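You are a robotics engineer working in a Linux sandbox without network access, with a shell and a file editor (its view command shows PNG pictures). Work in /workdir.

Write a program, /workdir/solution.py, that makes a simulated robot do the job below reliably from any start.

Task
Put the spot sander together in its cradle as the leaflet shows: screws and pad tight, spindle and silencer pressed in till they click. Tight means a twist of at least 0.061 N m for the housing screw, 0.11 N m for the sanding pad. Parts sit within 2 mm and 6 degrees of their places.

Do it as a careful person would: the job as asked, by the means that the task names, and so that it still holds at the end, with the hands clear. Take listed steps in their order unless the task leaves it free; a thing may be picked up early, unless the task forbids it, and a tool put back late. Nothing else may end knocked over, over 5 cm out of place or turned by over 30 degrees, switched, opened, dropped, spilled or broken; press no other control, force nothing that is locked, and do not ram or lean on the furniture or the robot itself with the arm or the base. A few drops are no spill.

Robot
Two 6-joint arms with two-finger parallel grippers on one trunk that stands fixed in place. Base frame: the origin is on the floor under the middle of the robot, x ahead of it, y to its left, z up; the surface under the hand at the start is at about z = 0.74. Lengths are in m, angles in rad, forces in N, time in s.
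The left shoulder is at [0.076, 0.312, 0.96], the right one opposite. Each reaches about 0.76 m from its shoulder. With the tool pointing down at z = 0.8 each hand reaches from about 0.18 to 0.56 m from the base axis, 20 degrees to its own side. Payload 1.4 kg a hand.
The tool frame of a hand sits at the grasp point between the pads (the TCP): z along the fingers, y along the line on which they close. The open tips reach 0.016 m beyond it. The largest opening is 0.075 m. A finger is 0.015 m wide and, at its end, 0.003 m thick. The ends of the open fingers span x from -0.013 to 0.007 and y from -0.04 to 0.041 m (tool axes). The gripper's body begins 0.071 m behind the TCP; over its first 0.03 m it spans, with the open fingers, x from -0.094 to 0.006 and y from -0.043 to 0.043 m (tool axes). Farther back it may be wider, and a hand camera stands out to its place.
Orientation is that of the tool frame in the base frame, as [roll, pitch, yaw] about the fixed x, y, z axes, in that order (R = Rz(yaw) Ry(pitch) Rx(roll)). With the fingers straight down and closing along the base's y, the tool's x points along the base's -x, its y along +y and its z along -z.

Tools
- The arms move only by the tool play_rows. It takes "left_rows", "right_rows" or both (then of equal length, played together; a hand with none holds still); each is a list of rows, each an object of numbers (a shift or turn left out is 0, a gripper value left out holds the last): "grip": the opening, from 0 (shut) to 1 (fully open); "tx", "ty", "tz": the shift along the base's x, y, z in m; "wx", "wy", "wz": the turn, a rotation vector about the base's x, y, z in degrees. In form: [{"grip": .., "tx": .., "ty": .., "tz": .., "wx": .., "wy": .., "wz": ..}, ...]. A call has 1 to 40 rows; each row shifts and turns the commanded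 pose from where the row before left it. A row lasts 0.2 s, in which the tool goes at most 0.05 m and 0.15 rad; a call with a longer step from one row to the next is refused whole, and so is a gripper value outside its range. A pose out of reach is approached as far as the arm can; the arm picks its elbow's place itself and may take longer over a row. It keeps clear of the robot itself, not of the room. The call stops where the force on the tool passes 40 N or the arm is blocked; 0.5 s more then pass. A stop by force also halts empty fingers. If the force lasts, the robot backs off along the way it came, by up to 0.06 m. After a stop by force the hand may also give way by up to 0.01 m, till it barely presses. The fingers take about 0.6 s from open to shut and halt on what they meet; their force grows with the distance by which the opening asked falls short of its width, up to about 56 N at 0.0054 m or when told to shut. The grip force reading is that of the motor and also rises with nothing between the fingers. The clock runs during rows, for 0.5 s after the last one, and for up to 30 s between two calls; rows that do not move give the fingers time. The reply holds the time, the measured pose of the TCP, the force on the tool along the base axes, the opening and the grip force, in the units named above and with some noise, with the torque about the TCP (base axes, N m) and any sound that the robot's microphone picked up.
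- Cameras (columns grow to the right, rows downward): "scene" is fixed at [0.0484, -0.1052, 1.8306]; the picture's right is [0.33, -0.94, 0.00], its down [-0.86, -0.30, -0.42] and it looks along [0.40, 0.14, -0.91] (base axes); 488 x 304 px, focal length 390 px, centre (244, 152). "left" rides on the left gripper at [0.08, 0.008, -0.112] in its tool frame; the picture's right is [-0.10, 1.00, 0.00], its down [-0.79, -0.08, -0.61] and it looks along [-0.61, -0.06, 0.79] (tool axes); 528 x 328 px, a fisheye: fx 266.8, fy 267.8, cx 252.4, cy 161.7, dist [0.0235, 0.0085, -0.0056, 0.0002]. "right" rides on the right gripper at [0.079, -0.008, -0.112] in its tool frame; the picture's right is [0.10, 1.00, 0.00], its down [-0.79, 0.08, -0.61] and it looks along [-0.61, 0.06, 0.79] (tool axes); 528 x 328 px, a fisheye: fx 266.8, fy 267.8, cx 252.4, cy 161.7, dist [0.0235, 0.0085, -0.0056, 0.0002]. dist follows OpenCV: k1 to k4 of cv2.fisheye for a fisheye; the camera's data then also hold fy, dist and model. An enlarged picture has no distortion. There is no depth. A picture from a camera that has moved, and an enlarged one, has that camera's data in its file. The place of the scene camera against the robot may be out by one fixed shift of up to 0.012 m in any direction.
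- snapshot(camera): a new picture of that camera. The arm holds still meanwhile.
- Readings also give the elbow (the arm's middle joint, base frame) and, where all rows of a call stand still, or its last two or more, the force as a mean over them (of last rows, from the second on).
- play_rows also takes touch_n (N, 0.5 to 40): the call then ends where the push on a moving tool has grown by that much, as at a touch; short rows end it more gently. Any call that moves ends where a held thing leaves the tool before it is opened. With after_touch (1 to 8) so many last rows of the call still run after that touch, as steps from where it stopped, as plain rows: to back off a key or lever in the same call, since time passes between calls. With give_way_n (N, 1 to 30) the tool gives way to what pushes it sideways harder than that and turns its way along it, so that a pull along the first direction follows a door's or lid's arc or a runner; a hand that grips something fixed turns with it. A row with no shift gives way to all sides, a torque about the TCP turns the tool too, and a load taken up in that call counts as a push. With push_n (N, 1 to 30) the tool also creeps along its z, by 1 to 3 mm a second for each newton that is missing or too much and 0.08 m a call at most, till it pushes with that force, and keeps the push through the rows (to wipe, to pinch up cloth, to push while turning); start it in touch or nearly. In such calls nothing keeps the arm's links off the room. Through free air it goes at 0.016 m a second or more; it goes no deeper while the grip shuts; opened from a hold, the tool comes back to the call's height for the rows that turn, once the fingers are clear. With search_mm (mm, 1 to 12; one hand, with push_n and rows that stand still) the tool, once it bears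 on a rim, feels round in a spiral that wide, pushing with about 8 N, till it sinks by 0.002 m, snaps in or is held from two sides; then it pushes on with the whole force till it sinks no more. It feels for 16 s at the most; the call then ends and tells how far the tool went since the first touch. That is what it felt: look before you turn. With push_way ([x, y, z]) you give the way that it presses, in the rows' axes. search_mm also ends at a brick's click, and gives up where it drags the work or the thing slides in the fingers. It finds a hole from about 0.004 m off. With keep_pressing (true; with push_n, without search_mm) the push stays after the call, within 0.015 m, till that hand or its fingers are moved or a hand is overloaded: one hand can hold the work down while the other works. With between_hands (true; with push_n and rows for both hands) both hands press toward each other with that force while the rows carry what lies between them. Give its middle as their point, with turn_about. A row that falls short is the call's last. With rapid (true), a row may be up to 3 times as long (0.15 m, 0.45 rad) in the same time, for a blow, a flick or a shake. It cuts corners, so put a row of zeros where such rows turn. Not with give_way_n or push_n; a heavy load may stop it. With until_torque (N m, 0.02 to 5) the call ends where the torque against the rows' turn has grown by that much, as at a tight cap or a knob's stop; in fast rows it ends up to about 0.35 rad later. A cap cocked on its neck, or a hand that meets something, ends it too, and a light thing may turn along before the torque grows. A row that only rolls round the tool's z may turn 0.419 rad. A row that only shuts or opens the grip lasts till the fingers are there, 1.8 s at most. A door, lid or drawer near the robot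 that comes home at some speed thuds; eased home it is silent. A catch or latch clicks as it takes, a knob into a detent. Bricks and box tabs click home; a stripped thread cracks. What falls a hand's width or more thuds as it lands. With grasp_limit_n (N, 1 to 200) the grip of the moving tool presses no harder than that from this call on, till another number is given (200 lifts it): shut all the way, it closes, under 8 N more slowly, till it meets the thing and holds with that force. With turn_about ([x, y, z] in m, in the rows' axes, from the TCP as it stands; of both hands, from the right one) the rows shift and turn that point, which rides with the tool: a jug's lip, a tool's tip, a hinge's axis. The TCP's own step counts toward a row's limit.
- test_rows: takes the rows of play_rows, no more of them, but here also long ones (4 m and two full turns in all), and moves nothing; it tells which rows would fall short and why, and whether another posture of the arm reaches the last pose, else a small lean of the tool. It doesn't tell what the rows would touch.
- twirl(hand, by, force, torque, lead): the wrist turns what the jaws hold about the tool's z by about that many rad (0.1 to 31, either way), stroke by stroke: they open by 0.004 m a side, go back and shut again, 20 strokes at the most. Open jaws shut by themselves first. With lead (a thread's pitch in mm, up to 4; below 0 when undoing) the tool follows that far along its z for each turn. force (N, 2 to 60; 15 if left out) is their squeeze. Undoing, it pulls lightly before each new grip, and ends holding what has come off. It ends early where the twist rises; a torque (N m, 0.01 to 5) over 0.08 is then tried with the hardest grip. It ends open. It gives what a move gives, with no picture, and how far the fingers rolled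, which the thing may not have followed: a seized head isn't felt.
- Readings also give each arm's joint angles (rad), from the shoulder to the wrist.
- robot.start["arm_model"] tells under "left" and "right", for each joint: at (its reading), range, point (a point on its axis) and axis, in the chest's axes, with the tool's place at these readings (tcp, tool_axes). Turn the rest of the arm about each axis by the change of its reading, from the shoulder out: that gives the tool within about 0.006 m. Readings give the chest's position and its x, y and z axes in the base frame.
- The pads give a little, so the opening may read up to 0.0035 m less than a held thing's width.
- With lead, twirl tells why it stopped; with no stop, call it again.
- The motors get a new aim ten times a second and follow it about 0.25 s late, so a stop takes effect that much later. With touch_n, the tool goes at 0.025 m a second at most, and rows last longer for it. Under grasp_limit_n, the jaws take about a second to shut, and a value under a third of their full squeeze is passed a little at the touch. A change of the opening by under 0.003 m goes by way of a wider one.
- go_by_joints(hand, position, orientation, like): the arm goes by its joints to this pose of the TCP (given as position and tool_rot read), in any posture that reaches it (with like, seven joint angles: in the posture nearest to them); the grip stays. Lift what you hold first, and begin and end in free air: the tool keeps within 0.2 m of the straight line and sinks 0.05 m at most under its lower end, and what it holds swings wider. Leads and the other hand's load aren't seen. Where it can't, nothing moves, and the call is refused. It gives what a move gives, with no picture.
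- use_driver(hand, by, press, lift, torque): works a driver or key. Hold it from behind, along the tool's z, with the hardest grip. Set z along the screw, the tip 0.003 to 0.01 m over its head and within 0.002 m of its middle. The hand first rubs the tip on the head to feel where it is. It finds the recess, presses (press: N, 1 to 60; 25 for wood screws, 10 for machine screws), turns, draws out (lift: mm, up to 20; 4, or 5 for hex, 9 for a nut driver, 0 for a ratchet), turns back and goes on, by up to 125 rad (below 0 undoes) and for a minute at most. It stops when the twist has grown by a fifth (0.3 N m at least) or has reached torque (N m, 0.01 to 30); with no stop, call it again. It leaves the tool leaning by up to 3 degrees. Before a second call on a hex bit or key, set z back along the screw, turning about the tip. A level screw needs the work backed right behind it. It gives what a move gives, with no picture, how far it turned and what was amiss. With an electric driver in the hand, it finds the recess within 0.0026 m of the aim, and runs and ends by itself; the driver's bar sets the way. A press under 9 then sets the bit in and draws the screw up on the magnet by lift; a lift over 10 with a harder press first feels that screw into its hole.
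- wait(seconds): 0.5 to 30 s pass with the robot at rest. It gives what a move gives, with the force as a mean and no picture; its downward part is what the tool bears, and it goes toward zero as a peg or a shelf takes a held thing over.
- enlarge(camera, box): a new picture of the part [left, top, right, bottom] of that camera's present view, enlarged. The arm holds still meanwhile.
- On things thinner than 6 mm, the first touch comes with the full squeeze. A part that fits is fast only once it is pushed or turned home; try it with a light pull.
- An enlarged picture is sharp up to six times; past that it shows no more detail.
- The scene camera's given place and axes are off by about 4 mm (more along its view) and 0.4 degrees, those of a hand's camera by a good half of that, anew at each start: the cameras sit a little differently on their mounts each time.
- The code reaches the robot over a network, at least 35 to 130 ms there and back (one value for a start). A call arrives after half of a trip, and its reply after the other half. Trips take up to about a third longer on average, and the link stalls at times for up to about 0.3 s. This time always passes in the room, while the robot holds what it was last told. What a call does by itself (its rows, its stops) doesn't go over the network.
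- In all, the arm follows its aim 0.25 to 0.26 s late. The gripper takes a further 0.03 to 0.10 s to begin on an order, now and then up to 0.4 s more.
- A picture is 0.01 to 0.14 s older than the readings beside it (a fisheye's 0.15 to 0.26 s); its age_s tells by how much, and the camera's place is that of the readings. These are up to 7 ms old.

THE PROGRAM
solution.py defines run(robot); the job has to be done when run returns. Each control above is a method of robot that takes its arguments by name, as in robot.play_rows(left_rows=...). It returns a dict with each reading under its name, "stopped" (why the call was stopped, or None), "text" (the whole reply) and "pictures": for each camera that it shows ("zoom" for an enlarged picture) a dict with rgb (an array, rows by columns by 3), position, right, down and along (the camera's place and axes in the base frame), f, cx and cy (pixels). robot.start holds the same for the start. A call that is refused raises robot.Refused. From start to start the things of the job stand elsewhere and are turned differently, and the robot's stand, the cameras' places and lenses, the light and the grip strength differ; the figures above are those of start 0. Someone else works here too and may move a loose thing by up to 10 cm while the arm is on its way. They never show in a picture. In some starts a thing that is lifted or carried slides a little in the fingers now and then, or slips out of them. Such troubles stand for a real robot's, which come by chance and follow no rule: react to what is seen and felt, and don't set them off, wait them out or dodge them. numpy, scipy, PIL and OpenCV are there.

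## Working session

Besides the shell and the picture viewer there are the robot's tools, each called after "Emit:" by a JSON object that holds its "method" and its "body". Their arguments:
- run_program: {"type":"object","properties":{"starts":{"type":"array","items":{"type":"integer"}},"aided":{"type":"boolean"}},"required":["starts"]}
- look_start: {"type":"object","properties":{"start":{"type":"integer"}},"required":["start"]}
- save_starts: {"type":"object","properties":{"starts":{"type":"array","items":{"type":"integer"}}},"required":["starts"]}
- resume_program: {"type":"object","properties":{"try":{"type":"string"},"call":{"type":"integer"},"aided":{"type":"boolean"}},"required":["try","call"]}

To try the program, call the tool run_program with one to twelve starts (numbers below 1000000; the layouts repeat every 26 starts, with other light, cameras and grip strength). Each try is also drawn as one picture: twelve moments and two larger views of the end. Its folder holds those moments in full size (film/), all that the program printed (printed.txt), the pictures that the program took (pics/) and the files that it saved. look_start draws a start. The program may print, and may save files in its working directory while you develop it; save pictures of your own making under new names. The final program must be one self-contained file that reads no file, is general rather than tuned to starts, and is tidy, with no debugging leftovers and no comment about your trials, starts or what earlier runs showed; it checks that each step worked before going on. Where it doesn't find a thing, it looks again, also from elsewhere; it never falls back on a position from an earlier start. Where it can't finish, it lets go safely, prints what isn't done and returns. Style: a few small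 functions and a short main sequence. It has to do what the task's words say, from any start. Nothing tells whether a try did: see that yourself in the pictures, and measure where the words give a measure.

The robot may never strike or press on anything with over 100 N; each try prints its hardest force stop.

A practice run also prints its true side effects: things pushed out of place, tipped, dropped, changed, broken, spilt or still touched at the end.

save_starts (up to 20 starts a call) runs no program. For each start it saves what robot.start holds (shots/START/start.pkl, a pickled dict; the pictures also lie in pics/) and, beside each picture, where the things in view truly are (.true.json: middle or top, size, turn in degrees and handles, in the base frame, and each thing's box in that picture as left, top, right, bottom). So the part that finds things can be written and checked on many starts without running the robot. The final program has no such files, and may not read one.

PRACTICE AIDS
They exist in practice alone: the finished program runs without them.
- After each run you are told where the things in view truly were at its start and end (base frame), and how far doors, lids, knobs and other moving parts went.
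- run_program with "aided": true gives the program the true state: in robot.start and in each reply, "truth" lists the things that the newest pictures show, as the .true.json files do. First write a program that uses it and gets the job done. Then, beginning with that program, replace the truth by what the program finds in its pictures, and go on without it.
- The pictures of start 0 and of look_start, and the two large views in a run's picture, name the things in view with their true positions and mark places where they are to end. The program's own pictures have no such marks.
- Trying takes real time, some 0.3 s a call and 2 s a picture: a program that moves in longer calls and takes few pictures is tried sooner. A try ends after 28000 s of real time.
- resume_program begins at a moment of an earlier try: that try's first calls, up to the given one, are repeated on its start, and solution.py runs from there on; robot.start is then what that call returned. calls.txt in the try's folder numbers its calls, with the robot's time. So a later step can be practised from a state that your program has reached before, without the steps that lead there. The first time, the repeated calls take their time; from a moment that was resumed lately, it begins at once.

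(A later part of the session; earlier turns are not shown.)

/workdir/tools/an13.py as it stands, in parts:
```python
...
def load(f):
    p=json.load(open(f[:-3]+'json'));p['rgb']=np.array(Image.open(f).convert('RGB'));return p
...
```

```bash
cd /workdir; cat src/h_*.py src/i_*.py
```

```text
# ---------------------------------------------------------------- picking up and setting down

def best_grasp(bench, part, onward=True):
    """The arm and the grasp that suit where the part is, and onward also where it goes."""
    eases = [bench.pick_ease(arm, part) for arm in bench.arms]
    if onward:
        eases = [both(ease, bench.goal_ease(arm, part)) if ease.max() > -np.inf else ease for arm, ease in zip(bench.arms, eases)]
    k, i, j = np.unravel_index(np.argmax(eases), np.shape(eases))
    return bench.arms[k], part.grasps[i, j], np.max(eases)


def pick(bench, arm, part, grasp):
    """Takes a part; returns False, and leaves it, if a close look shows it so far off that the grasp needs a new thought."""
    bench.park(bench.other(arm))
    bench.travel(arm, shifted(part.T @ grasp, hover(part) * UP), min(part.hold.width + OPENING + 0.003, WIDEST))
    planned = part.T
    if not bench.locate(arm, part, 0.018):
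        raise Trouble(f'the {part.name} is not where it was')
    off = gap(planned @ grasp, part.T @ grasp)
    log('   located', fmt(off))
    if np.linalg.norm(off[:3]) > 0.008 or np.linalg.norm(off[3:]) > 7 * DEG:
        return False
    if not arm.settle(part.T @ grasp, max(hover(part) - 0.014, 0.01)):
        raise Trouble(f'the hand does not get to the {part.name}')
    arm.grip(0, grasp_limit_n=part.hold.force)
    if abs(arm.width - part.hold.width + 1.5 * MM) > 2.5 * MM or arm.width < part.hold.width / 2:
        raise Trouble(f'the fingers missed the {part.name}')
    rise, known = 0.015, False
    if part.rack:
        rise += (part.goal[2, 3] + part.seat.depth if part.rack.thing is bench.cradle else part.rack.thing.shape.high[2]) - part.T[2, 3]
        known = bench.locate(arm, part, 0.005)
    arm.held, arm.in_hand, part.rack = part, squared(part, inv(arm.T) @ part.T), None
    log('   width', arm.width * 1e3, 'in hand err', fmt(gap(inv(grasp), arm.in_hand)[:3]))
    arm.rise(max(rise, 0.015))
    see_held(bench, arm, play=0.3 if known else 1.5)
    return True


def squared(part, in_hand):
    """A part's pose in the tool frame once the pads have centred it and set it square."""
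    R = rot(np.cross(in_hand[:3, 2], unit(in_hand[:3, 2] * [1, 0, 1]))) @ in_hand[:3, :3]
    if part.shape is VANE or not part.period:
        side = np.sign(R[1, 1]) if part.period else -1 if R[0, 2] > 0 else 1
        R = np.array([np.cross([0, side, 0], R[:, 2]), [0, side, 0], R[:, 2]]).T
    grip = part.hold.low * UP
    return pose(carry(in_hand, grip) * [1, 0, 1] - R @ grip, R)


def see_held(bench, arm, view=None, play=0.3):
    """Measures how the part sits in the fingers. It may have slid down, or turned between the pads."""
    part, T = arm.held, arm.T @ arm.in_hand
    view = view or bench.look(arm, carry(T, part.shape.middle), part.shape.radius + 0.008, part)
    closing, axis = arm.T[:3, 1], T[:3, 2]
    to_foot = np.eye(6)
    to_foot[:3, 3:] = np.cross(axis * part.hold.low, np.eye(3)).T
    fits = []
    for play, slide, swing, reach in ((play, 0.5 if part.shape is SCREW else 1.5, 1.5, 0.004), (2, 4, 6, 0.012)):
        cov = doubt((play, play, slide), 0.4)
        cov[3:, 3:] += (swing * DEG) ** 2 * (np.outer(closing, closing) + np.outer(axis, axis) * (part.shape is not VANE))
        fits.append(search(view, part.group, T, to_foot @ cov @ to_foot.T, reach, enough=0.6))
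        if fits[-1].match > 0.55:
            break
    found = fits[-1] if fits[-1].match > fits[0].match + 0.08 else fits[0]
    if play > 1 or VERBOSE: log('   held', [round(float(f.match), 2) for f in fits], fmt(gap(arm.in_hand, inv(arm.T) @ found.T)))
    if found.match < 0.35:
        raise Trouble(f'the {part.name} does not show in the fingers')
    arm.in_hand = inv(arm.T) @ found.T


def let_go(bench, arm):
    """Opens the fingers a little and draws them up, clear of the part."""
    part = arm.held
    arm.held = None
    arm.go(arm.T)
    arm.grip(min(part.hold.width + 0.006, WIDEST))
    arm.rise(hover(part) + 0.01, 0.01)


def better_place(bench, arm):
    """A free place on the table for the held part, from where a hand can take it on to its seat."""
    part, obstacles = arm.held, bench.obstacles()
    own = shifted(part.rests[0], -carry(part.rests[0], part.shape.middle) * [1, 1, 0])
    spots = np.array([flat(x, y) for x in np.arange(-0.19, 0.13, 0.02) for y in np.arange(-0.4, 0.41, 0.02)])
    ring = np.array([(*polar(part.shape.radius * k, a), 0.01, 0) for a in range(0, 360, 30) for k in (0.5, 1)])
    room = clearance(spots, ring, obstacles, 0.035)
    chosen = []
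    for k in np.argsort(-room + 0.02 * np.abs(spots[:, 1, 3])):
        if room[k] > 0.012 and all(np.linalg.norm(spots[k, :2, 3] - T[:2, 3]) > 0.045 for T in chosen):
            chosen.append(spots[k])
    places = np.array([T @ flat(yaw=a * DEG) @ own for T in chosen[:24] for a in range(0, 360, 12)])
    ease = hold_ease(arm, places @ inv(arm.in_hand), part.hold.width, 0.03, obstacles)
    places, ease = places[ease > -np.inf], ease[ease > -np.inf]
    if not len(places):
        raise Trouble(f'there is no room for the {part.name}')
    onward = np.full(len(places), -9.0)
    for other in bench.arms:
        goal = bench.goal_ease(other, part)
        if goal.max() > -np.inf:
            able = goal > goal.max() - 0.8
            onward = np.maximum(onward, both(reach_ease(other, places[:, None] @ part.grasps[able], 0.03), goal[able]).max(1))
    best = []
    for k in np.argsort(-both(ease, onward))[:30:3]:
        part.place = places[k]
        best.append((both(ease[k], max(best_grasp(bench, part)[2], -9)), k))
        if best[-1][0] > 0.6:
            break
    log('   better place', best, fp(places[max(best)[1]]))
    return places[max(best)[1]]


def set_down(bench, arm):
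    part, place = arm.held, better_place(bench, arm)
    T = place @ inv(arm.in_hand)
    bench.travel(arm, shifted(T, 0.02 * UP))
    arm.go(shifted(T, -0.005 * UP), step=0.004)
    part.place = shifted(place, (arm.T[:3, 3] - T[:3, 3]) * [1, 1, 0])
    let_go(bench, arm)


def choose_twin(bench, first, second):
    """Of two loose parts that are alike, lets the first be the one that is easier to take to its seat."""
    ease = best_grasp(bench, first)[2]
    first.place, second.place = second.place, first.place
    if best_grasp(bench, first)[2] < ease:
        first.place, second.place = second.place, first.place


def fetch(bench, part):
    """Takes a part with a hold that suits its seat, if need be by way of another place; returns the arm."""
    relays = 0
    for _ in range(8):
        arm, grasp, ease = best_grasp(bench, part)
        direct = ease > -np.inf
        if direct and not relays and not part.home:
            at_seat = any_turn(part, bench.seat_ease(arm, part, part.goal @ part.grasps))[(part.grasps == grasp).all((2, 3))].max()
            direct = at_seat > max(bench.goal_ease(other, part).max() for other in bench.arms) - 0.45
        log('#####', part.name, arm.hand, 'ease', ease, 'direct', direct, 'lean', lean_of(grasp))
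        if not direct:
            arm, grasp, ease = best_grasp(bench, part, onward=False)
        if ease == -np.inf:
            break
        if pick(bench, arm, part, grasp):
            if direct:
                return arm
            set_down(bench, arm)
            relays += 1
    raise Trouble(f'no hand can take the {part.name} to its seat')


# ---------------------------------------------------------------- putting a part in

def choose_seat(bench, arm, poses):
    """Of the poses on its mate that are as good as each other, gives the held part the one that suits the hold."""
    part = arm.held
    ease = bench.seat_ease(arm, part, part.seat.mate.T @ poses @ inv(arm.in_hand))
    part.seat = part.seat._replace(pose=poses[ease.argmax()])
    log('   seat ease', ease.max(), 'heading', head_of(over_seat(arm, 0)), 'lean', lean_of(over_seat(arm, 0)))


def see_both(bench, arm):
    """Looks at the held part and at its mate in one picture; returns the nudge that would take the part home."""
    part, mate = arm.held, arm.held.seat.mate
    T = arm.T @ arm.in_hand
    low, high = np.array([*part.goal[:2, 3] * 0.7, max(part.goal[2, 3] - 0.03, 0.02)]), carry(T, part.shape.high * UP)
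    view = bench.sight(arm, (low + high) / 2, max(0.058, np.linalg.norm(high - low) / 2 + part.shape.high[0]))
    found = bench.refit(view, mate, bench.sander(), mate.play)
    if found.match > 0.4:
        mate.sits = level(inv(mate.seat.mate.T) @ found.T, mate.sits[2, 3])
    view.blockers = [b for b in view.blockers if b[0] is not part.shape] + [(t.shape, t.T, 0.3 * MM) for t in bench.sander()]
    see_held(bench, arm, view)
    return gap(arm.T @ arm.in_hand, part.goal)


def outward(arm):
    """The level directions away from the shoulder and across."""
    a = arm.model.true_joints(arm.q)[0]
    return np.array([[np.cos(a), np.sin(a), 0], [-np.sin(a), np.cos(a), 0]])


def over_seat(arm, height, aside=(0, 0)):
    """The tool's pose with the held part that high over its goal, and that far outward and across."""
    return shifted(arm.held.goal, height * UP + aside @ outward(arm)) @ inv(arm.in_hand)


def align(bench, arm, aside, fine):
    """Brings the held part over its seat, and leaves in the arm's lead what it took to get it there."""
    height = arm.held.seat.depth + 5 * MM
    for k in range(7):
        aims = arm.drop(over_seat(arm, height, aside), fine=fine)
        arm.move(aims, 0.02)
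        see_both(bench, arm)
        T = over_seat(arm, height, aside)
        miss = gap(arm.T @ arm.in_hand, T @ arm.in_hand)
        out, across = outward(arm) @ miss[:3]
        log('   miss out %.2f across %.2f z %.1f' % (out / MM, across / MM, miss[2] / MM), miss[3:] / DEG, fine, (arm.lead * 1e3).round())
        coarse, fine = not fine, abs(arm.change_for(T)[0]) < 0.006
        done = fine and abs(across) < 0.35 * MM and abs(out) < 1.2 * MM and abs(miss[2]) < 2.5 * MM and np.abs(miss[3:]).max() < 1.7 * DEG
        aim = aims[-1] + arm.change_for(T, fine) * (0.8 if coarse else 0.6) * ([0, 1, 1, 1, 0, 0] if done else 1)
        if coarse and fine:
            aim[0] = arm.q[0]
        arm.lead += aim - arm.aim_for(T)
        if done:
            break


LANDINGS = np.array([(-1, 0.2), (-2, 0.2), (-1, 0), (0, 0.2), (-2.5, 0.6), (-1.5, -0.3), (-0.5, 0.9), (-1.5, -0.6)]) * MM


def feel_in(bench, arm):
    """Lowers the held part until it has entered its seat, and tells how high over its goal it then is.

    A part pressed on a rim slides most easily outward, so it lands a little inward and is swept across the mouth.
    """
    depth, stop = arm.held.seat.depth, arm.held.seat.stop
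    for k, aside in enumerate(LANDINGS):
        align(bench, arm, aside, k > 0)
        arm.go(*[over_seat(arm, depth - down * MM, aside) for down in range(-4, 6)])
        for nudge in range(3):
            miss = see_both(bench, arm)
            (out, across), inside = outward(arm) @ miss[:3], depth + miss[2]
            log('   down', nudge, 'out %.2f across %.2f' % (out / MM, across / MM), 'in by %.1f' % (inside / MM), miss[3:] / DEG)
            if inside > min(1.8 * MM, 0.55 * (depth - stop)) and np.hypot(out, across) < 1.1 * MM + 0.15 * inside:
                return -miss[2]
            if nudge == 2 or abs(across) > 1.2 * MM or out < -1.6 * MM:
                break
            if nudge == 0 and (out > 0.3 * MM or inside < -0.3 * MM):
                arm.shove((min(inside, 0) - 2 * MM) * UP + (out + 2.5 * MM) * (out > 0) * outward(arm)[0], 0.001)
            else:
                arm.wiggle(0.03 if inside > MM else 0.02)
        if inside > 2 * MM:
            arm.rise(inside + 0.008, 0.005)
    raise Trouble(f'the {arm.held.name} does not go in')


def slide_home(bench, arm, height):
    """Lowers a part that has entered its seat to where it is let go, or as far as it will go."""
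    depth, stop = arm.held.seat.depth, arm.held.seat.stop
    near = 0.7 * MM
    for extra in np.array([3, 3, 6, 6, 9]) * MM:
        if height < stop + near:
            return
        if near > 0.7 * MM:
            arm.wiggle(0.025)
        arm.go(*[over_seat(arm, h) for h in np.arange(height - 0.012, stop, -0.012)], over_seat(arm, stop - extra), step=0.004)
        miss = see_both(bench, arm)
        log('   home', extra / MM, 'out %.2f across %.2f' % tuple(outward(arm) @ miss[:3] / MM), 'height %.1f' % (-miss[2] / MM), miss[3:] / DEG)
        height, near = -miss[2], np.clip((depth - stop) / 3, 1.6 * MM, 3 * MM)


def click_home(bench, arm):
    """Presses the held part down, ever harder, until it clicks."""
    q = arm.aim_for(over_seat(arm, 0))
    for force in (4, 8, 12, 16, 22):
        if not arm.clicked:
            arm.press(q, force)
    arm.move([q], 0.015)
    log('   clicked', arm.clicked, fmt(gap(arm.T @ arm.in_hand, arm.held.goal)))
    if not arm.clicked:
        raise Trouble(f'the {arm.held.name} does not click')


def check_seat(bench, arm, part):
    """Looks for a part in or on its seat. It then sits there, or stands on the cradle to be taken again; tells whether it showed."""
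    seat, rest = part.seat, part.seat.stop * (part.seat.fast == 'thread')
    was = part.T if part.sits is not None else shifted(part.goal, rest * UP)
    part.sits, part.rack = None, Rack(bench.cradle, was)
    view = bench.sight(arm, (carry(was, part.shape.high * UP) + 0.03 * UP) / 2, 0.06 + part.shape.high[0] / 2 + 0.1 * was[2, 3])
    found = bench.refit(view, part, bench.sander() + [part], doubt((0.5, 0.5, 3), (2, 2, 4)), 0.004)
    for height in np.arange(0, seat.depth + 0.004, 0.006) if found.match < 0.6 else ():
        part.rack = Rack(bench.cradle, shifted(part.goal, height * UP))
        other = bench.refit(view, part, bench.sander() + [part], doubt(3, (5, 5, 8)), 0.008)
        found = other if other.match > found.match + 0.08 else found
    off = gap(part.goal, found.T)
    log('   result', found.match, found.count, fmt(off))
    part.rack = Rack(bench.cradle, found.T) if found.match > 0.45 else None
    high = off[2] > rest + (2.5 if part.shape is VANE or seat.fast == 'click' else 1.3) * MM
    if part.rack and not high and np.hypot(*off[:2]) < 1.8 * MM and np.hypot(*off[3:5]) < 3 * DEG:
        part.sits = level(inv(seat.mate.T) @ found.T, seat.pose[2, 3] + off[2] * (seat.fast == 'thread'))
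        part.rack = None
    return found.match > 0.45


def put_in(bench, arm):
    """Takes the held part to its seat, lets it go there and looks how it sits."""
    part, lead = arm.held, arm.lead.copy()
    choose_seat(bench, arm, np.array([slot @ flat(yaw=a) for slot in bench.free_slots() for a in (0, np.pi)])
                if part in bench.vanes else part.seats())
    bench.travel(arm, over_seat(arm, part.seat.depth + 0.018))
    see_both(bench, arm)
    try:
        arm.clicked = False
        slide_home(bench, arm, feel_in(bench, arm))
        if part in bench.vanes:
            turn_rotor(bench, arm)
            arm.shove(3.5 * MM * unit((bench.rotor.T[:3, 3] - part.goal[:3, 3]) * [1, 1, 0]), 0.002)
        if part.seat.fast == 'click':
            click_home(bench, arm)
        let_go(bench, arm)
    finally:
        arm.lead = lead
    if not check_seat(bench, arm, part):
        raise Trouble(f'the {part.name} does not show in its seat')


# ---------------------------------------------------------------- turning the rotor, the screws and the pad

def turn_rotor(bench, arm):
    """With a vane half in its slot, turns the rotor so that another slot is within reach, or last to its own place."""
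    vane, rotor, slots = arm.held, bench.rotor, bench.free_slots(arm.held)
    axis, off = rotor.T[:3, 3], yaw_of(rotor.T) - yaw_of(rotor.goal)

    def worth(turn):
        poses = [rotor.T @ slot @ flat(yaw=a) for slot in slots for a in (0, np.pi)]
        ease = bench.seat_ease(arm, vane, turned(np.array([vane.goal, *poses]), axis, turn) @ inv(arm.in_hand))
        onward = ease[1:].max() if poses else -9 * abs(wrap(off + turn, rotor.period))
        return min(ease[0], 0.2) + min(onward, 0.2) - 0.3 * abs(turn)
    target = off + max(-wrap(off, 36 * DEG) + np.array([-36, 0, 36]) * DEG, key=worth)
    for _ in range(4):
        turn = wrap(target - yaw_of(rotor.T) + yaw_of(rotor.goal))
        log('   rotor off', wrap(yaw_of(rotor.T) - yaw_of(rotor.goal)) / DEG, 'turn', turn / DEG, fp(rotor.T))
        if abs(turn) < (5 if slots else 2) * DEG:
            return
        T = over_seat(arm, vane.seat.stop)
        arm.go(*[turned(T, axis, a) for a in np.linspace(0, turn + 5 * DEG * np.sign(turn), 10)], turned(T, axis, turn))
        rotor.sits = rotor.sits @ flat(yaw=turn)
        see_both(bench, arm)


def strokes_for(bench, part):
    """The ways to turn a part clockwise at one hold, each as the arm, its lean and the tool's poses in the part's frame."""
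    ways, obstacles = [], bench.obstacles(part)
    for arm in bench.arms:
        able = hold_ease(arm, level(part.goal, part.goal[2, 3]) @ part.grasps, part.hold.width, part.seat.stop + 0.012, obstacles,
                         part.goal[2, 3] + part.hold.low + 3 * MM) > -0.6
        for lean, row, grasps in zip(LEANS, able, part.grasps):
            for first in np.nonzero(row & ~np.roll(row, 1))[0]:
                ways.append((arm, lean, np.roll(grasps, -first, 0)[:np.argmin(np.roll(row, -first))][::-1]))
    if not any(len(way[2]) > 5 for way in ways):
        raise Trouble(f'no hand can turn the {part.name}')
    return ways


def height_of(bench, arm, part):
    """Measures how high a threaded part still stands."""
    if not check_seat(bench, arm, part) or part.sits is None:
        raise Trouble(f'the {part.name} does not stand in its thread')
    return part.T[2, 3] - part.goal[2, 3]


def stroke(bench, arm, part, grasps, force, torque=None):
    """Grips a threaded part and turns it, up to a torque if one is given, and goes back with open fingers.
    Returns how far the fingers turned it, and whether the torque stopped them."""
    height, width = part.T[2, 3] - part.goal[2, 3], min(part.hold.width + 0.008, WIDEST)
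    poses = level(part.T, part.T[2, 3] + max(2.3 * MM - height, 0) * (part.shape is SCREW)) @ grasps
    if np.linalg.norm(gap(arm.T, poses[0])[3:]) > 0.2 or np.linalg.norm(gap(arm.T, poses[0])[:3]) > 0.03:
        bench.park(bench.other(arm))
        bench.travel(arm, shifted(poses[0], 0.015 * UP), width)
    arm.settle(poses[0], 0.012, (1.5 if torque else 2) * MM, 3)
    arm.grip(0, grasp_limit_n=force)
    start, stopped, gripped = arm.T, '', abs(arm.width - part.hold.width + MM) < 2.5 * MM
    if gripped:
        aims = arm.aims_along(shifted(poses, -MM * UP))[[*range(0, len(poses) - 1, 1 if torque else 3), -1, -1]]
        stopped = arm.play([forward(arm.hand, q) for q in aims], **{'until_torque': torque} if torque else {'rapid': True})
    done = np.argmin([np.linalg.norm(gap(T, arm.T)[3:]) for T in poses])
    log('   stroke', force, torque, fmt(gap(poses[0], start)), 'w %.1f' % (arm.width * 1e3), 'turned', done * 4, 'off', (carry(arm.T @ inv(grasps[done]), [0, 0, part.hold.low]) - carry(part.T, [0, 0, part.hold.low])) * 1e3, stopped[:60])
    arm.grip(width)
    back = shifted(poses[[*range(done, 0, -4), 0]], 0.013 * UP)
    arm.play([forward(arm.hand, arm.aim_for(T)) for T in (shifted(poses[done], 0.006 * UP), back[0], *back)], rapid=True)
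    return done * (HEADINGS[1] - HEADINGS[0]), 'torque grew' in stopped


def screw_down(bench, part, light, hard, torque):
    """Runs a threaded part down with a light grip; then, with a hard one, until that torque has twice stopped it at once."""
    ways = strokes_for(bench, part)
    arm, _, grasps = max(ways, key=lambda way: len(way[2]) - 8 * abs(way[1]))
    log('##### screw down', part.name, arm.hand, len(grasps) * 4, 'lean', lean_of(grasps[0]))
    height, idle = part.T[2, 3] - part.goal[2, 3], 0
    while height > 0.5 * MM and idle < 3:
        turn = 0
        for _ in range(8):
            turn += stroke(bench, arm, part, grasps, light)[0]
            if turn > min(height / MM, 2.5) * np.pi * 0.8:
                break
        before, height = height, height_of(bench, arm, part)
        truths(bench, part.name, 'spindle')
        idle = idle + 1 if before - height < 0.1 * MM else 0
    if height > 1.5 * MM:
        raise Trouble(f'the {part.name} does not run down')
    arm, _, grasps = max(ways, key=lambda way: min(len(way[2]), 20) - 20 * abs(way[1]))
    spare = max(len(grasps) - 24, 0) // 2
    log('   tighten', arm.hand, len(grasps) * 4, 'lean', lean_of(grasps[0]))
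    stops = 0
    for _ in range(24):
        turn, stopped = stroke(bench, arm, part, grasps[spare:len(grasps) - spare], hard, torque)
        stops = stops + 1 if stopped and turn < 40 * DEG else 0 if turn >= 40 * DEG else stops
        if VERBOSE or stopped: height_of(bench, arm, part); truths(bench, part.name, 'spindle')
        if stops == 2 and height_of(bench, arm, part) < 1.5 * MM:
            return
    raise Trouble(f'the {part.name} does not come tight')
```

```bash
cd /workdir; cat src/j_*.py src/k_*.py; cat tools/dev.py tools/sim.py tools/t2.py tools/t4.py tools/mk.sh tools/lib.py tools/ed.py
```

```text
# ---------------------------------------------------------------- finding things on the table

CELL = 0.1
CELLS = np.array([(x, y, 0) for x in np.arange(0.28, 0.85, CELL) for y in np.arange(-0.65, 0.66, CELL)])
LOOKOUTS = [(x, y * side, distance, lean) for y in (0.27, 0.08, 0.46) for side in (1, -1)
            for x, distance, lean in ((0.38, 0.36, -5), (0.63, 0.44, 16))]


def from_above(views, middle, size=1200, pixel=0.6 * MM):
    """Views from one place of a camera, joined into one that looks straight down on the table round the middle."""
    eye = views[0].T[:3, 3]
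    T = pose(eye, np.diag([1.0, -1.0, -1.0]))
    cx, cy = (eye - middle)[:2] * [1, -1] / pixel + size / 2
    lens = np.array([[eye[2] / pixel, 0, cx - 0.5], [0, eye[2] / pixel, cy - 0.5], [0, 0, 1]])
    rgb = np.full((size, size, 3), np.median(views[0].rgb, (0, 1)), np.uint8)
    for view in views:
        own = np.array([[view.f, 0, view.centre[0]], [0, view.f, view.centre[1]], [0, 0, 1]])
        cv2.warpPerspective(view.rgb, own @ view.T[:3, :3].T @ T[:3, :3] @ np.linalg.inv(lens), (size, size), rgb,
                            cv2.INTER_LINEAR | cv2.WARP_INVERSE_MAP, cv2.BORDER_TRANSPARENT)
    joined = View(dict(rgb=rgb, f=lens[0, 0], cx=cx, cy=cy), T)
    joined.blockers = views[0].blockers
    return joined


def overview(bench, lookout, calibrated=True):
    """A hand's view of the table from one of the lookouts, and the cells of the table that it shows."""
    x, y, distance, lean = lookout
    arm = bench.arms[y < 0]
    middle = np.array([x, y, TABLE]) + arm.model.base
    bench.park(bench.other(arm))
    bench.travel(arm, bench.viewpoint(arm, middle, distance, 0, lean * DEG), 0)
    if calibrated:
        with suppress(Trouble):
            bench.sight(arm, radius=0.11, reach=0.015)
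    width, height = arm.optics['size']
    views = [arm.enlarge(np.array([arm.optics['cx'] + k * 0.25 * width, 0]), 0.28 * height) for k in (-1, 1, 0)]
    cells = CELLS + TABLE * UP + arm.model.base
    shown = np.any([view.inside(view.pixels(cells), -60) for view in views], 0) & (np.abs(cells - middle).max(1) < 0.36)
    return from_above(views, middle), cells[shown]


def spot(view, group, rests, period, cells, slack=1, count=4):
    """The best few fits of a group that lies, in one of its rests, somewhere in these cells."""
    eye, guesses, blockers = view.T[:3, 3], [], view.blockers
    view.blockers = []
    for rest in rests:
        middle = carry(rest, group[0][0].middle)
        middle[2] = max(middle[2], 0.8 * carry(rest, group[0][0].high * UP)[2])
        for turn in np.arange(0, 360, 12) * DEG if rest[2, 2] < 0.9 else (0,):
            for cell in cells:
                T, p = flat(*cell[:2], 0, turn) @ shifted(rest, -middle * [1, 1, 0]), np.array([*cell[:2], middle[2]])
                score, shift = best_shifts(view, group, T, 0.55 * CELL * view.f / carry(inv(view.T), p)[2])[0]
                ray = view.rays(view.pixels(p) + shift)
                moved = eye + ray * (p[2] - eye[2]) / ray[2]
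                guesses.append((score, moved, shifted(T, moved - p)))
    view.blockers, fits, taken = blockers, [], []
    for _, p, T in sorted(guesses, key=lambda guess: -guess[0]):
        if len(fits) < count and sum(np.linalg.norm(p - other) < 0.02 for other in taken) < 1 + (T[2, 2] < 0.9):
            found = search(view, group, T, doubt((10, 10, 3 * slack), (slack, slack, 8)), 0.006, period, 0.6)
            view.blockers, shown = [], found.count
            shown /= max(len(view.edges(group, found.T, -1e9)), 1)
            view.blockers = blockers
            fits.append((found.match * min(shown + 0.3, 1), resting(found.T, T)))
            taken.append(p)
    return fits


def find_cradle(bench):
    """Puts the bench frame on the cradle, as the scene camera shows it or else a hand's."""
    def scene():
        picture = bench.robot.start['pictures']['scene']
        view = View(picture)
        half = min(0.3 * view.f / np.linalg.norm(AHEAD - view.T[:3, 3]), view.size.min() / 2)
        middle = np.clip(view.pixels(AHEAD), half, view.size - half)
        view = View(bench.robot.enlarge(camera='scene', box=np.r_[middle - half, middle + half].tolist())['pictures']['zoom'])
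        view.T = shifted(view.T, -AHEAD)
        cells = CELLS + TABLE * UP - AHEAD
        return view, cells[view.inside(view.pixels(cells), 0)]
    group = [(thing.shape, thing.T) for thing in bench.sander()]
    for lookout in (None, *LOOKOUTS[4:8]):
        view, cells = overview(bench, lookout, False) if lookout else scene()
        match, T = max(spot(view, group, [np.eye(4)], 0, cells, 4 if lookout else 1), key=lambda found: found[0], default=(0, None))
        log('cradle', match, fp(T))
        if match > 0.42:
            return bench.centre_on(T[:3, 3])
    raise Trouble('the cradle is not to be seen')


def is_free(bench, thing, T):
    """Whether a thing could lie at T without reaching into another."""
    core = carry(T, thing.shape.middle)[None] + np.array([(*polar(0.5 * thing.shape.high[0], a), 0) for a in range(0, 360, 60)])
    return clearance(np.eye(4)[None], np.c_[core, np.zeros(6)], bench.obstacles(thing))[0] > 0


def survey(bench, things, near=None):
    """Finds these racks and loose parts, from one lookout after another, the nearest to a given point first."""
    lookouts, sightings = LOOKOUTS, []
    if near is not None:
        lookouts = sorted(lookouts, key=lambda lookout: np.hypot(*(near - bench.arms[0].model.base)[:2] - lookout[:2]))
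    for thing in things:
        thing.place = None
    for k, lookout in enumerate(lookouts):
        view, cells = overview(bench, lookout)
        view.blockers = view.blockers + [(shape, T, 1.5 * MM) for shape, T in bench.obstacles()]
        for thing in {thing.shape: thing for thing in things if thing.place is None}.values():
            group = thing.group + [(part.shape, part.rack.pose) for part in bench.standing_in(thing)[1:]]
            sightings += [(match, thing.shape, T) for match, T in spot(view, group, thing.rests, thing.period, cells)]
        for match, shape, T in sorted(sightings, key=lambda sighting: -sighting[0]):
            thing = next((thing for thing in things if thing.shape is shape and thing.place is None), None)
            if thing and match > (0.62 if k < 3 else 0.5 if k < len(lookouts) - 1 else 0.42) and is_free(bench, thing, T):
                thing.place = T
                log('   found', k, thing.name, match, fp(T))
        missing = [thing.name for thing in things if thing.place is None]
        if not missing:
            return
    raise Trouble('not to be seen: ' + ', '.join(missing))


# ---------------------------------------------------------------- the job

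def get_ready(bench):
    """Learns where the hands truly are, and finds everything."""
    find_cradle(bench)
    for arm in bench.arms:
        bench.park(arm)
        arm.find_fingers()
    for arm in bench.arms:
        calibrate(bench, arm, [(0, 15, 0.33)], 0.13, 0.06)
    survey(bench, bench.racks + tuple(part for part in bench.parts if part.hold and not part.rack))
    for arm in bench.arms:
        calibrate(bench, arm, [(-35, 20, 0.22), (35, 20, 0.22)], 0.09, 0.02)


def calibrate(bench, arm, views, radius, reach):
    bench.park(bench.other(arm))
    for offset, lean, distance in views:
        bench.travel(arm, bench.viewpoint(arm, 0.03 * UP, distance, offset * DEG, lean * DEG))
        bench.sight(arm, radius=radius, reach=reach)


def look_from(bench, part, T):
    """Brings the nearer hand to where it sees a part that stands at T; returns that arm."""
    p = carry(T, part.shape.middle)
    arm = max(bench.arms, key=lambda arm: -abs(arm.bearing(p)))
    bench.park(bench.other(arm))
    bench.travel(arm, bench.viewpoint(arm, p, 0.2), WIDEST)
    return arm


def recover(bench, part):
    """After a mishap: takes the hands clear, lays a loose part down for a new hold, or finds out where the part has got to."""
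    arm = bench.busy
    near = arm.T[:3, 3] * [1, 1, 0]
    if not arm.held:
        arm.grip(min(part.hold.width + OPENING, WIDEST))
    arm.rise(0.025 + (part.seat.depth if arm.held else hover(part)), 0.008)
    if arm.held:
        return None if part.home else set_down(bench, arm)
    if part.sits is not None or np.hypot(*near[:2] - part.goal[:2, 3]) < 0.06:
        if check_seat(bench, look_from(bench, part, part.goal), part):
            return
    if part.home:
        part.rack = part.home
        if bench.locate(look_from(bench, part, part.T), part, 0.015):
            return
    part.rack = None
    survey(bench, [part], near)


def persist(bench, part, step):
    """Does a step on a part until the step tells that it has worked."""
    trouble = None
    for _ in range(8):
        try:
            if trouble:
                recover(bench, part)
            trouble = None
            if step():
                return
        except Trouble as found:
            trouble = found
            log('TROUBLE', trouble)
    raise trouble or Trouble(f'the {part.name} does not sit in its seat')


def mount(bench, part):
    def step():
        if part.sits is None:
            put_in(bench, next((arm for arm in bench.arms if arm.held), None) or fetch(bench, part))
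        return part.sits is not None
    persist(bench, part, step)


def tighten(bench, part, light, hard, torque):
    def step():
        mount(bench, part)
        screw_down(bench, part, light, hard, torque)
        return True
    persist(bench, part, step)


def clear_hands(bench):
    for arm in bench.arms:
        with suppress(Trouble):
            if arm.held:
                arm.rise(arm.held.seat.depth + 0.02)
                set_down(bench, arm)
        with suppress(Trouble):
            arm.rise(0.03)
            bench.park(arm)


def run(robot):
    bench = Bench(robot)
    steps = [('finding the parts', lambda: (get_ready(bench), choose_twin(bench, *bench.bearings)))]
    steps += [(f'fitting the {part.name}', partial(mount, bench, part)) for part in bench.parts[1:-3]]
    steps += [('tightening a screw', partial(tighten, bench, screw, 20, 56, 0.12)) for screw in bench.screws]
    steps += [(f'fitting the {part.name}', partial(mount, bench, part)) for part in bench.parts[-3:]]
    steps += [('tightening the pad', partial(tighten, bench, bench.pad, 8, 12, 0.2))]
    try:
        while steps:
            steps[0][1]()
            save(bench, steps[0][0].split()[-1])
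            steps.pop(0)
    except Trouble as trouble:
        print(f'Stopped, as {trouble}. Not done:', '; '.join(name for name, _ in steps))
    clear_hands(bench)


# ---- development only
import pickle,time,os,base64,zlib,traceback
np.set_printoptions(precision=2,suppress=True,linewidth=200)
DATA=[];I4=np.eye(4);VERBOSE=False
LOG=open('log.txt','w');T0=time.time()
class Rec:
    n=0;truth={};last=None;t=0
    def __init__(s,r): s.r=r;s.start=r.start;s.Refused=r.Refused;s.see(r.start)
    def see(s,r):
        if r.get('truth'): Rec.truth=r['truth']
        Rec.t=r.get('time_s',Rec.t)
    def __getattr__(s,k):
        f=getattr(s.r,k)
        def g(**kw):
            r=f(**kw);Rec.n+=1;s.see(r);Rec.last=r
            t=r.get('text','')
            odd=[l for l in t.split('\n') if l and not l.startswith(('stops so far','time_s','left_','right_','left joints allow','right joints allow','chest','truth','{','['))]
            if k not in('enlarge','snapshot') and odd: log('  !',' | '.join(odd)[:420])
            return r
        return g
def log(*a): LOG.write(f'{Rec.n} '+' '.join(str(round(float(x),2)) if isinstance(x,(float,np.floating)) else str(x) for x in a)+'\n');LOG.flush()
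def fmt(d): return '['+' '.join('%.1f'%x for x in np.r_[d[:3]/MM,d[3:]/DEG])+']'
def fp(T): return fmt(gap(I4,T))
def draw(view,items,name):
    im=view.rgb.copy()
    for group,T in items:
        s=view.edges(group,T)
        if len(s)<1: continue
        uv,n,sg=view.project(s,T);o,c=view.nearest_edges(uv,n,sg,2)
        for p,oo in zip(uv,o): cv2.circle(im,(int(p[0]*16),int(p[1]*16)),12,(0,255,0) if abs(oo)<1 else (255,0,255),-1,cv2.LINE_AA,4)
    cv2.putText(im,f'{Rec.n} {name}',(3,14),0,.5,(255,255,0),1)
    cv2.imwrite(f'o{Rec.n:04d}_{name}.jpg',im[...,::-1],[1,88])
_search=search
def search(view,group,T,*a,**k):
    f=_search(view,group,T,*a,**k)
    name=next((n for n,v in globals().items() if v is group[0][0]),'fingers')
    draw(view,[(group,f.T)],name)
    if f.match<.6 or VERBOSE: log('   see',name,f.match,f.count,fmt(gap(T,f.T)))
    return f
def origin(robot):
    o=max((x['centre'] for x in robot.start['truth'] if x['name']=='housing screw'),key=lambda c:c[1])
    return np.array([o[0]+.025,o[1]+.2,.74])
def from_truth(b,C,tr):
    k=0;nm={'bronze end plate':b.bronze,'slotted rotor':b.rotor,'motor cylinder':b.cylinder,'grey end plate':b.grey,'motor housing':b.housing}
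    for x in tr:
        p=np.array(x['centre'])-C
        if x['name'] in nm: nm[x['name']].place=flat(p[0],p[1],0,(x['yaw']+(0 if 'rotor' in x['name'] else 90))*DEG)
        if x['name']=='ball bearing': b.bearings[k].place=flat(p[0],p[1]);k+=1
        if x['name']=='sander spindle': b.spindle.place=flat(*p,(x['yaw']-90)*DEG)@pose(R=rot((0,76.2*DEG,0)))@flat(0,0,-.038)
def truths(b,*names):
    for x in Rec.truth:
        p=(np.array(x['centre'])-b.C)*1e3
        if np.hypot(*p[:2])<80 and any(n in x['name'] for n in names): log('   TRUE',x['name'],p.round(),x['yaw'],x['tilt'])
def save(b,name):
    st=dict(C=b.C,n=Rec.n,arms=[{**{k:v for k,v in a.__dict__.items() if k not in('robot','model','held')},'model':a.model.__dict__,'held':b.parts.index(a.held) if a.held else None} for a in b.arms],slots=b.slots,racks=[r.place for r in b.racks],parts=[dict(place=p.place,sits=p.sits,pose=p.seat.pose,rack=p.rack and p.rack.pose) for p in b.parts])
    pickle.dump(st,open(f's_{Rec.n:04d}_{name}.pkl','wb'));log('== saved',name,'real',round(time.time()-T0),'sim',Rec.t)
class Blank:
    pass
def restore(robot):
    st=pickle.loads(zlib.decompress(base64.b64decode(STATE)));init=Arm.__init__
    def bare(s,robot,hand,base): s.robot=robot;s.model=Calibration(hand,base)
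    Arm.__init__=bare;b=Bench(robot,st['C']);Arm.__init__=init;b.C=st['C'];Rec.n=st['n']
    for a,d in zip(b.arms,st['arms']):
        a.model.__dict__.update(d.pop('model'));a.__dict__.update(d)
        if a.held is not None: a.held=b.parts[a.held]
    for p,d in zip(b.parts,st['parts']): p.place,p.sits,p.seat=d['place'],d['sits'],p.seat._replace(pose=d['pose']);p.rack=None if d['rack'] is None else p.rack._replace(pose=d['rack'])
    for r,T in zip(b.racks,st['racks']): r.place=T
    b.slots=st['slots']
    return b
def setup(robot):
    C=origin(robot);b=Bench(robot,C);b.C=C;from_truth(b,C,robot.start['truth'])
    for a in b.arms:
        b.park(a);a.find_fingers()
    for a in b.arms:
        for k,(psi,lean,d) in enumerate(((0,15,.28),(-35,20,.22),(35,20,.22))):
            b.travel(a,b.viewpoint(a,np.array([0,0,.03]),d,psi*DEG,lean*DEG));b.sight(a,(0,-.005,.04),.13 if k==0 else .09,.06 if k==0 else .03)
        b.park(a)
    return b
def lean_of(T): return np.arcsin(-T[2,0])/DEG
def head_of(T): return np.arctan2(-T[0,1],T[1,1])/DEG
def start_no(robot): return int(os.getcwd().split('start')[-1].split('_')[0])
def do(b,part):
    for k in range(3):
        try:
            if part is b.bearings[0]: choose_twin(b,*b.bearings)
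            put_in(b,fetch(b,part));truths(b,part.name);save(b,part.name.split()[0]);return
        except Trouble as e:
            log('TROUBLE',e)
            if any(a.held and a.width>part.hold.width/3 for a in b.arms) or part.place is None: raise
            for a in b.arms: a.held=None;b.park(a)
            tr=b.robot.snapshot(camera='scene')['truth']
            tr=[x for x in tr if np.hypot(*(np.array(x['centre'])-b.C)[:2])>.06]
            if sum(x['name']=='ball bearing' for x in tr)==1: tr=tr+[x for x in tr if x['name']=='ball bearing']
            from_truth(b,b.C,tr)
    raise Trouble('gave up')
def guarded(f):
    def run(robot):
        robot=Rec(robot)
        try: f(robot)
        except Exception: log(' | '.join(l.strip() for l in traceback.format_exc().split('\n') if l.startswith('  File') or l[:1].strip())[-420:])
        log('END real',round(time.time()-T0),'cpu',round(time.process_time()),'sim',Rec.t);pickle.dump(DATA,open('data.pkl','wb'))
    return run
_correct=Calibration.correct
def correct(s,q,camera,seen,known,cov):
    DATA.append(('learn',s.hand,Rec.n,q.copy(),s.lash.copy(),camera.copy(),seen.T,seen.cov,seen.match,known.copy(),cov,s.x.copy()))
    return _correct(s,q,camera,seen,known,cov)
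Calibration.correct=correct
def tiles(robot):
    for y in (0,82,164):
        for x in (0,116,232,348): robot.enlarge(camera='scene',box=[x,y,x+140,y+140])
exec(open('/workdir/tools/lib.py').read())
from lays import *
class Fake:
    def __init__(s,st): s.start=pickle.load(open(f'/workdir/shots/{st}/start.pkl','rb'))
def fake_bench(st):
    C=np.array([*cradle_at(st),.74]);b=Bench(Fake(st),C);k=0
    nm={'bronze end plate':b.bronze,'slotted rotor':b.rotor,'motor cylinder':b.cylinder,'grey end plate':b.grey,'motor housing':b.housing}
    for x in layout(st):
        p=np.array(x['centre'])-C
        if x['name'] in nm: nm[x['name']].place=flat(p[0],p[1],0,(x['yaw']+(0 if 'rotor' in x['name'] else 90))*DEG)
        if x['name']=='ball bearing': b.bearings[k].place=flat(p[0],p[1]);k+=1
        if x['name']=='sander spindle': b.spindle.place=flat(*p,(x['yaw']-90)*DEG)@pose(R=rot((0,76.2*DEG,0)))@flat(0,0,-.038)
    return b
def log(*a): print(*a)
def lean_of(T): return np.arcsin(-T[2,0])/DEG
def head_of(T): return np.arctan2(-T[0,1],T[1,1])/DEG
exec(open('/workdir/tools/sim.py').read())
for st in map(int,sys.argv[1:]):
    b=fake_bench(st);o=f'{st:2d}';t=time.time();choose_twin(b,*b.bearings)
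    for p in(b.bearings[0],b.bronze,b.rotor,b.cylinder,b.vanes[0],b.vanes[4],b.grey,b.bearings[1],b.housing,*b.screws,b.spindle,b.silencer,b.pad):
        a,g,e=best_grasp(b,p)
        o+=f" | {p.name[:3]} {a.hand[0]}{e:.1f}@{lean_of(g):.0f}" if e>-9 else f" | {p.name[:3]} pick{best_grasp(b,p,False)[2]:.1f} goal{max(b.goal_ease(a,p).max() for a in b.arms):.1f}"
        p.sits=p.seat.pose
        if p.name in('screw','pad'):
            a,s=longest_stroke(b,p);o+=f' S{a.hand[0]}{len(s)*4}@{lean_of(s[0]):.0f}'
    print(o,round(time.time()-t))
exec(open('/workdir/tools/sim.py').read())
for st,name in((11,'cylinder'),(2,'spindle'),(7,'spindle'),(16,'spindle')):
    b=fake_bench(st);p=getattr(b,name)
    for q in b.parts:
        if q is p: break
        q.sits=q.seat.pose
    c=carry(p.T,p.shape.middle)
    print(st,name,'at',c*1e3,'axis',p.T[:3,2],'C',cradle_at(st))
    for a in b.arms:
        tools=p.T@p.grasps
        r=np.linalg.norm((c-a.model.base-SHOULDER[a.hand])[:2])
        print('  ',a.hand,'r %.3f'%r,'bearing %.0f'%(a.bearing(c)/DEG),'best slack',a.slack(tools).max().round(3),'reach ok',(reach_ease(a,tools,.03)>-9).sum(),'hold ok',(hold_ease(a,tools,p.hold.width,.03,b.obstacles(p))>-9).sum())
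        G=p.T@grasps_for(p.hold.low,np.arange(-100,101,2)*DEG,np.arange(0,360,2)*DEG,5*MM*(name=='spindle'))
        e=reach_ease(a,G,.03)>-9
        if e.any():
            room=np.min([clearance(G[e],hand_balls(w),b.obstacles(p),7*MM) for w in(p.hold.width,p.hold.width+OPENING)],0)
            k=room.argmax();T=G[e][k]
            print('      fine: reach',e.sum(),'best room',room.max()*1e3,'lean %.0f head %.0f'%(lean_of(T),head_of(T)),[(round(clearance(T[None],hand_balls(p.hold.width+OPENING),[(t.shape,t.T)])[0]*1e3,1),t.name) for t in b.fixtures+b.parts if t is not p and t.T is not None and clearance(T[None],hand_balls(p.hold.width+OPENING),[(t.shape,t.T)])[0]<.004])
#!/bin/bash
cd /workdir; cat src/[a-y]_*.py tools/dev.py "$@" > solution.py; python3 -c "compile(open('solution.py').read(),'s','exec')"
import sys,pickle,glob,time,json
sys.path[:0]=['/workdir/tools']
from mont import mont
for f in sorted(glob.glob('/workdir/src/[a-y]_*.py')): exec(compile(open(f).read(),f,'exec'))
np.set_printoptions(precision=2,suppress=True,linewidth=200)
def draw(view,items,scale=1):
    im=cv2.resize(view.rgb,None,fx=scale,fy=scale,interpolation=cv2.INTER_CUBIC)
    for group,T in items:
        s=view.edges(group,T)
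        if len(s)<1: continue
        uv,n,sg=view.project(s,T);o,c=view.nearest_edges(uv,n,sg,2)
        for p,oo in zip((uv+.5)*scale-.5,o):
            cv2.circle(im,(int(p[0]*16),int(p[1]*16)),14,(0,255,0) if abs(oo)<1 else (255,0,255),-1,cv2.LINE_AA,4)
    return im
def readpose(r,h): return pose(r[h+'_position'],Rotation.from_euler('xyz',r[h+'_tool_rot']).as_matrix())
I4=np.eye(4)
def fmt(d): return '['+' '.join('%.2f'%x for x in np.r_[d[:3]/MM,d[3:]/DEG])+']'
def bundle(make,par,items,iters=6,reach=(6,4,3,3,2,2),free=None):
    """items: list of [view,T]; make(par)->group; refine par and T's"""
    names=[k for k in par if free is None or k in free]
    for it in range(iters):
        g=make(par);gs=[make({**par,k:par[k]+1e-3}) for k in names]
        H=np.eye(len(names))*.05;b=np.zeros(len(names))
        for item in items:
            v,T=item
            T=item[1]=fit([v],g,T,doubt(20,10),(reach[it],2,2)).T
            def allpts(g):
                out=[]
                for sh,at in g:
                    P,D,dk=sh.outline(carry(inv(T@at),v.T[:3,3]));out.append(np.stack([carry(at,P),D@at[:3,:3].T,dk@at[:3,:3].T],1))
                return np.vstack(out)
            S=allpts(g);X=carry(T,S[:,0])
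            ok=v.inside(v.pixels(X),4)&~v.blocked(X,[(s,T@a,-.12*MM) for s,a in g]+v.blockers)
            uv,n,sg=v.project(S[ok],T);o,c=v.nearest_edges(uv,n,sg,reach[it])
            cols=[]
            for g2 in gs:
                S2=allpts(g2)
                cols.append(((v.pixels(carry(T,S2[ok,0]))-uv)*n).sum(1)/1e-3 if len(S2)==len(S) else np.zeros(ok.sum()))
            Jp=np.array(cols).T
            Jt=np.array([((v.pixels(carry(nudged(T,e*1e-6),S[ok,0]))-uv)*n).sum(1)/1e-6 for e in np.eye(6)]).T
            w=c/(1+(o/(.6*reach[it]))**2)**2
            A=Jt.T@(Jt*w[:,None])+np.eye(6);B=Jt.T@(Jp*w[:,None]);Ai=np.linalg.inv(A)
            H+=Jp.T@(Jp*w[:,None])-B.T@Ai@B;b+=Jp.T@(w*o)-B.T@Ai@Jt.T@(w*o)
        d=np.linalg.solve(H,b)
        par={**par,**{k:par[k]+x for k,x in zip(names,d)}}
    sd=np.sqrt(np.diag(np.linalg.inv(H)))
    print(' '.join(f'{k}={par[k]:.2f}({s:.2f})' for k,s in zip(names,sd)))
    return par
def sub(f,a,b):
    f='/workdir/'+(f if '/' in f else next('src/'+x for x in __import__('os').listdir('/workdir/src') if x.startswith(f+'_')))
    s=open(f).read(); assert s.count(a)==1,(f,a,s.count(a)); open(f,'w').write(s.replace(a,b))
def span(f,a,b,new):
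    f='/workdir/'+(f if '/' in f else next('src/'+x for x in __import__('os').listdir('/workdir/src') if x.startswith(f+'_')))
    s=open(f).read(); assert s.count(a)==1,(f,a,s.count(a)); i=s.index(a); j=s.index(b,i+1) if b else len(s); open(f,'w').write(s[:i]+new+s[j:])
```

View /workdir/start0/pics/000_scene.png

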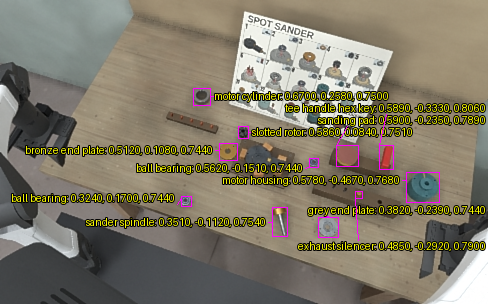

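```bash
cd /workdir; cat tools/lays.py; python3 - <<'E'
import json
for x in json.load(open('shots/0/pics/000_scene.true.json')) if isinstance(json.load(open('shots/0/pics/000_scene.true.json')),list) else json.load(open('shots/0/pics/000_scene.true.json')).get('things',[]): print(x)
E
ls shots/0/pics; ls runs | tail -15; ls runs/019_start0/pics | head -30
```

```text
import json,glob,numpy as np
def layout(st):
    out=[]
    for f in sorted(glob.glob(f'/workdir/shots/{st}/pics/*.true.json')):
        for x in json.load(open(f))['things']:
            if not any(y['name']==x['name'] and np.allclose(y['centre'],x['centre']) for y in out): out.append(x)
    return out
CR={6:(.51,-.09),15:(.51,-.09),1:(.51,-.04),4:(.51,-.04),8:(.51,-.04),14:(.51,-.04),5:(.51,.06),7:(.51,.11),19:(.46,-.14)}
def cradle_at(st): return CR.get(st,(.51,.01))
{'name': 'ball bearing', 'centre': [0.324, 0.17, 0.744], 'size': [0.028, 0.028, 0.008], 'yaw': 142.0, 'tilt': 0, 'foot_top_z': [0.74, 0.748], 'box': [181, 196, 191, 206]}
{'name': 'ball bearing', 'centre': [0.562, -0.151, 0.744], 'size': [0.028, 0.028, 0.008], 'yaw': -36.0, 'tilt': 0, 'foot_top_z': [0.74, 0.748], 'box': [309, 158, 318, 167]}
{'name': 'bronze end plate', 'centre': [0.512, 0.108, 0.744], 'size': [0.056, 0.056, 0.008], 'yaw': -149.0, 'tilt': 0, 'foot_top_z': [0.74, 0.748], 'box': [219, 143, 237, 160]}
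{'name': 'slotted rotor', 'centre': [0.586, 0.084, 0.751], 'size': [0.032, 0.032, 0.022], 'yaw': -70.0, 'tilt': 0, 'foot_top_z': [0.74, 0.762], 'box': [238, 126, 248, 138]}
{'name': 'motor cylinder', 'centre': [0.67, 0.258, 0.75], 'size': [0.056, 0.056, 0.02], 'yaw': -108.0, 'tilt': 0, 'foot_top_z': [0.74, 0.76], 'box': [193, 88, 210, 105]}
{'name': 'grey end plate', 'centre': [0.382, -0.239, 0.744], 'size': [0.056, 0.056, 0.008], 'yaw': 5.0, 'tilt': 0, 'foot_top_z': [0.74, 0.748], 'box': [318, 217, 338, 237]}
{'name': 'motor housing', 'centre': [0.578, -0.467, 0.768], 'size': [0.076, 0.076, 0.056], 'yaw': 14.0, 'tilt': 0, 'foot_top_z': [0.74, 0.796], 'box': [406, 172, 439, 202]}
{'name': 'housing screw', 'centre': [0.485, -0.19, 0.777], 'size': [0.008, 0.008, 0.055], 'yaw': -90.0, 'tilt': 0, 'foot_top_z': [0.749, 0.804]}
{'name': 'housing screw', 'centre': [0.485, -0.222, 0.777], 'size': [0.008, 0.008, 0.055], 'yaw': -90.0, 'tilt': 0, 'foot_top_z': [0.749, 0.804]}
{'name': 'housing screw', 'centre': [0.485, -0.254, 0.777], 'size': [0.008, 0.008, 0.055], 'yaw': -90.0, 'tilt': 0, 'foot_top_z': [0.749, 0.804]}
{'name': 'sander spindle', 'centre': [0.351, -0.112, 0.754], 'size': [0.04, 0.04, 0.076], 'yaw': 113.0, 'tilt': 76, 'foot_top_z': [0.718, 0.79], 'box': [272, 207, 287, 236]}
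{'name': 'exhaust silencer', 'centre': [0.485, -0.292, 0.79], 'size': [0.016, 0.016, 0.029], 'yaw': -90.0, 'tilt': 0, 'foot_top_z': [0.776, 0.805], 'box': [355, 191, 362, 198]}
{'name': 'sanding pad', 'centre': [0.59, -0.235, 0.789], 'size': [0.062, 0.062, 0.027], 'yaw': -90.0, 'tilt': 0, 'foot_top_z': [0.776, 0.803], 'box': [336, 145, 358, 166]}
{'name': 'tee handle hex key', 'centre': [0.589, -0.333, 0.806], 'size': [0.02, 0.064, 0.122], 'yaw': -90.0, 'tilt': 2, 'foot_top_z': [0.744, 0.868], 'box': [379, 145, 393, 169]}
000_left.json
000_left.png
000_left.true.json
000_right.json
000_right.png
000_right.true.json
000_scene.json
000_scene.png
000_scene.true.json
019_start6
019_start7
019_start9
020_start0
020_start10
020_start12
020_start13
020_start14
020_start15
020_start19
020_start3
020_start4
020_start5
020_start6
020_start9ls: cannot access 'runs/019_start0/pics': No such file or directory
```

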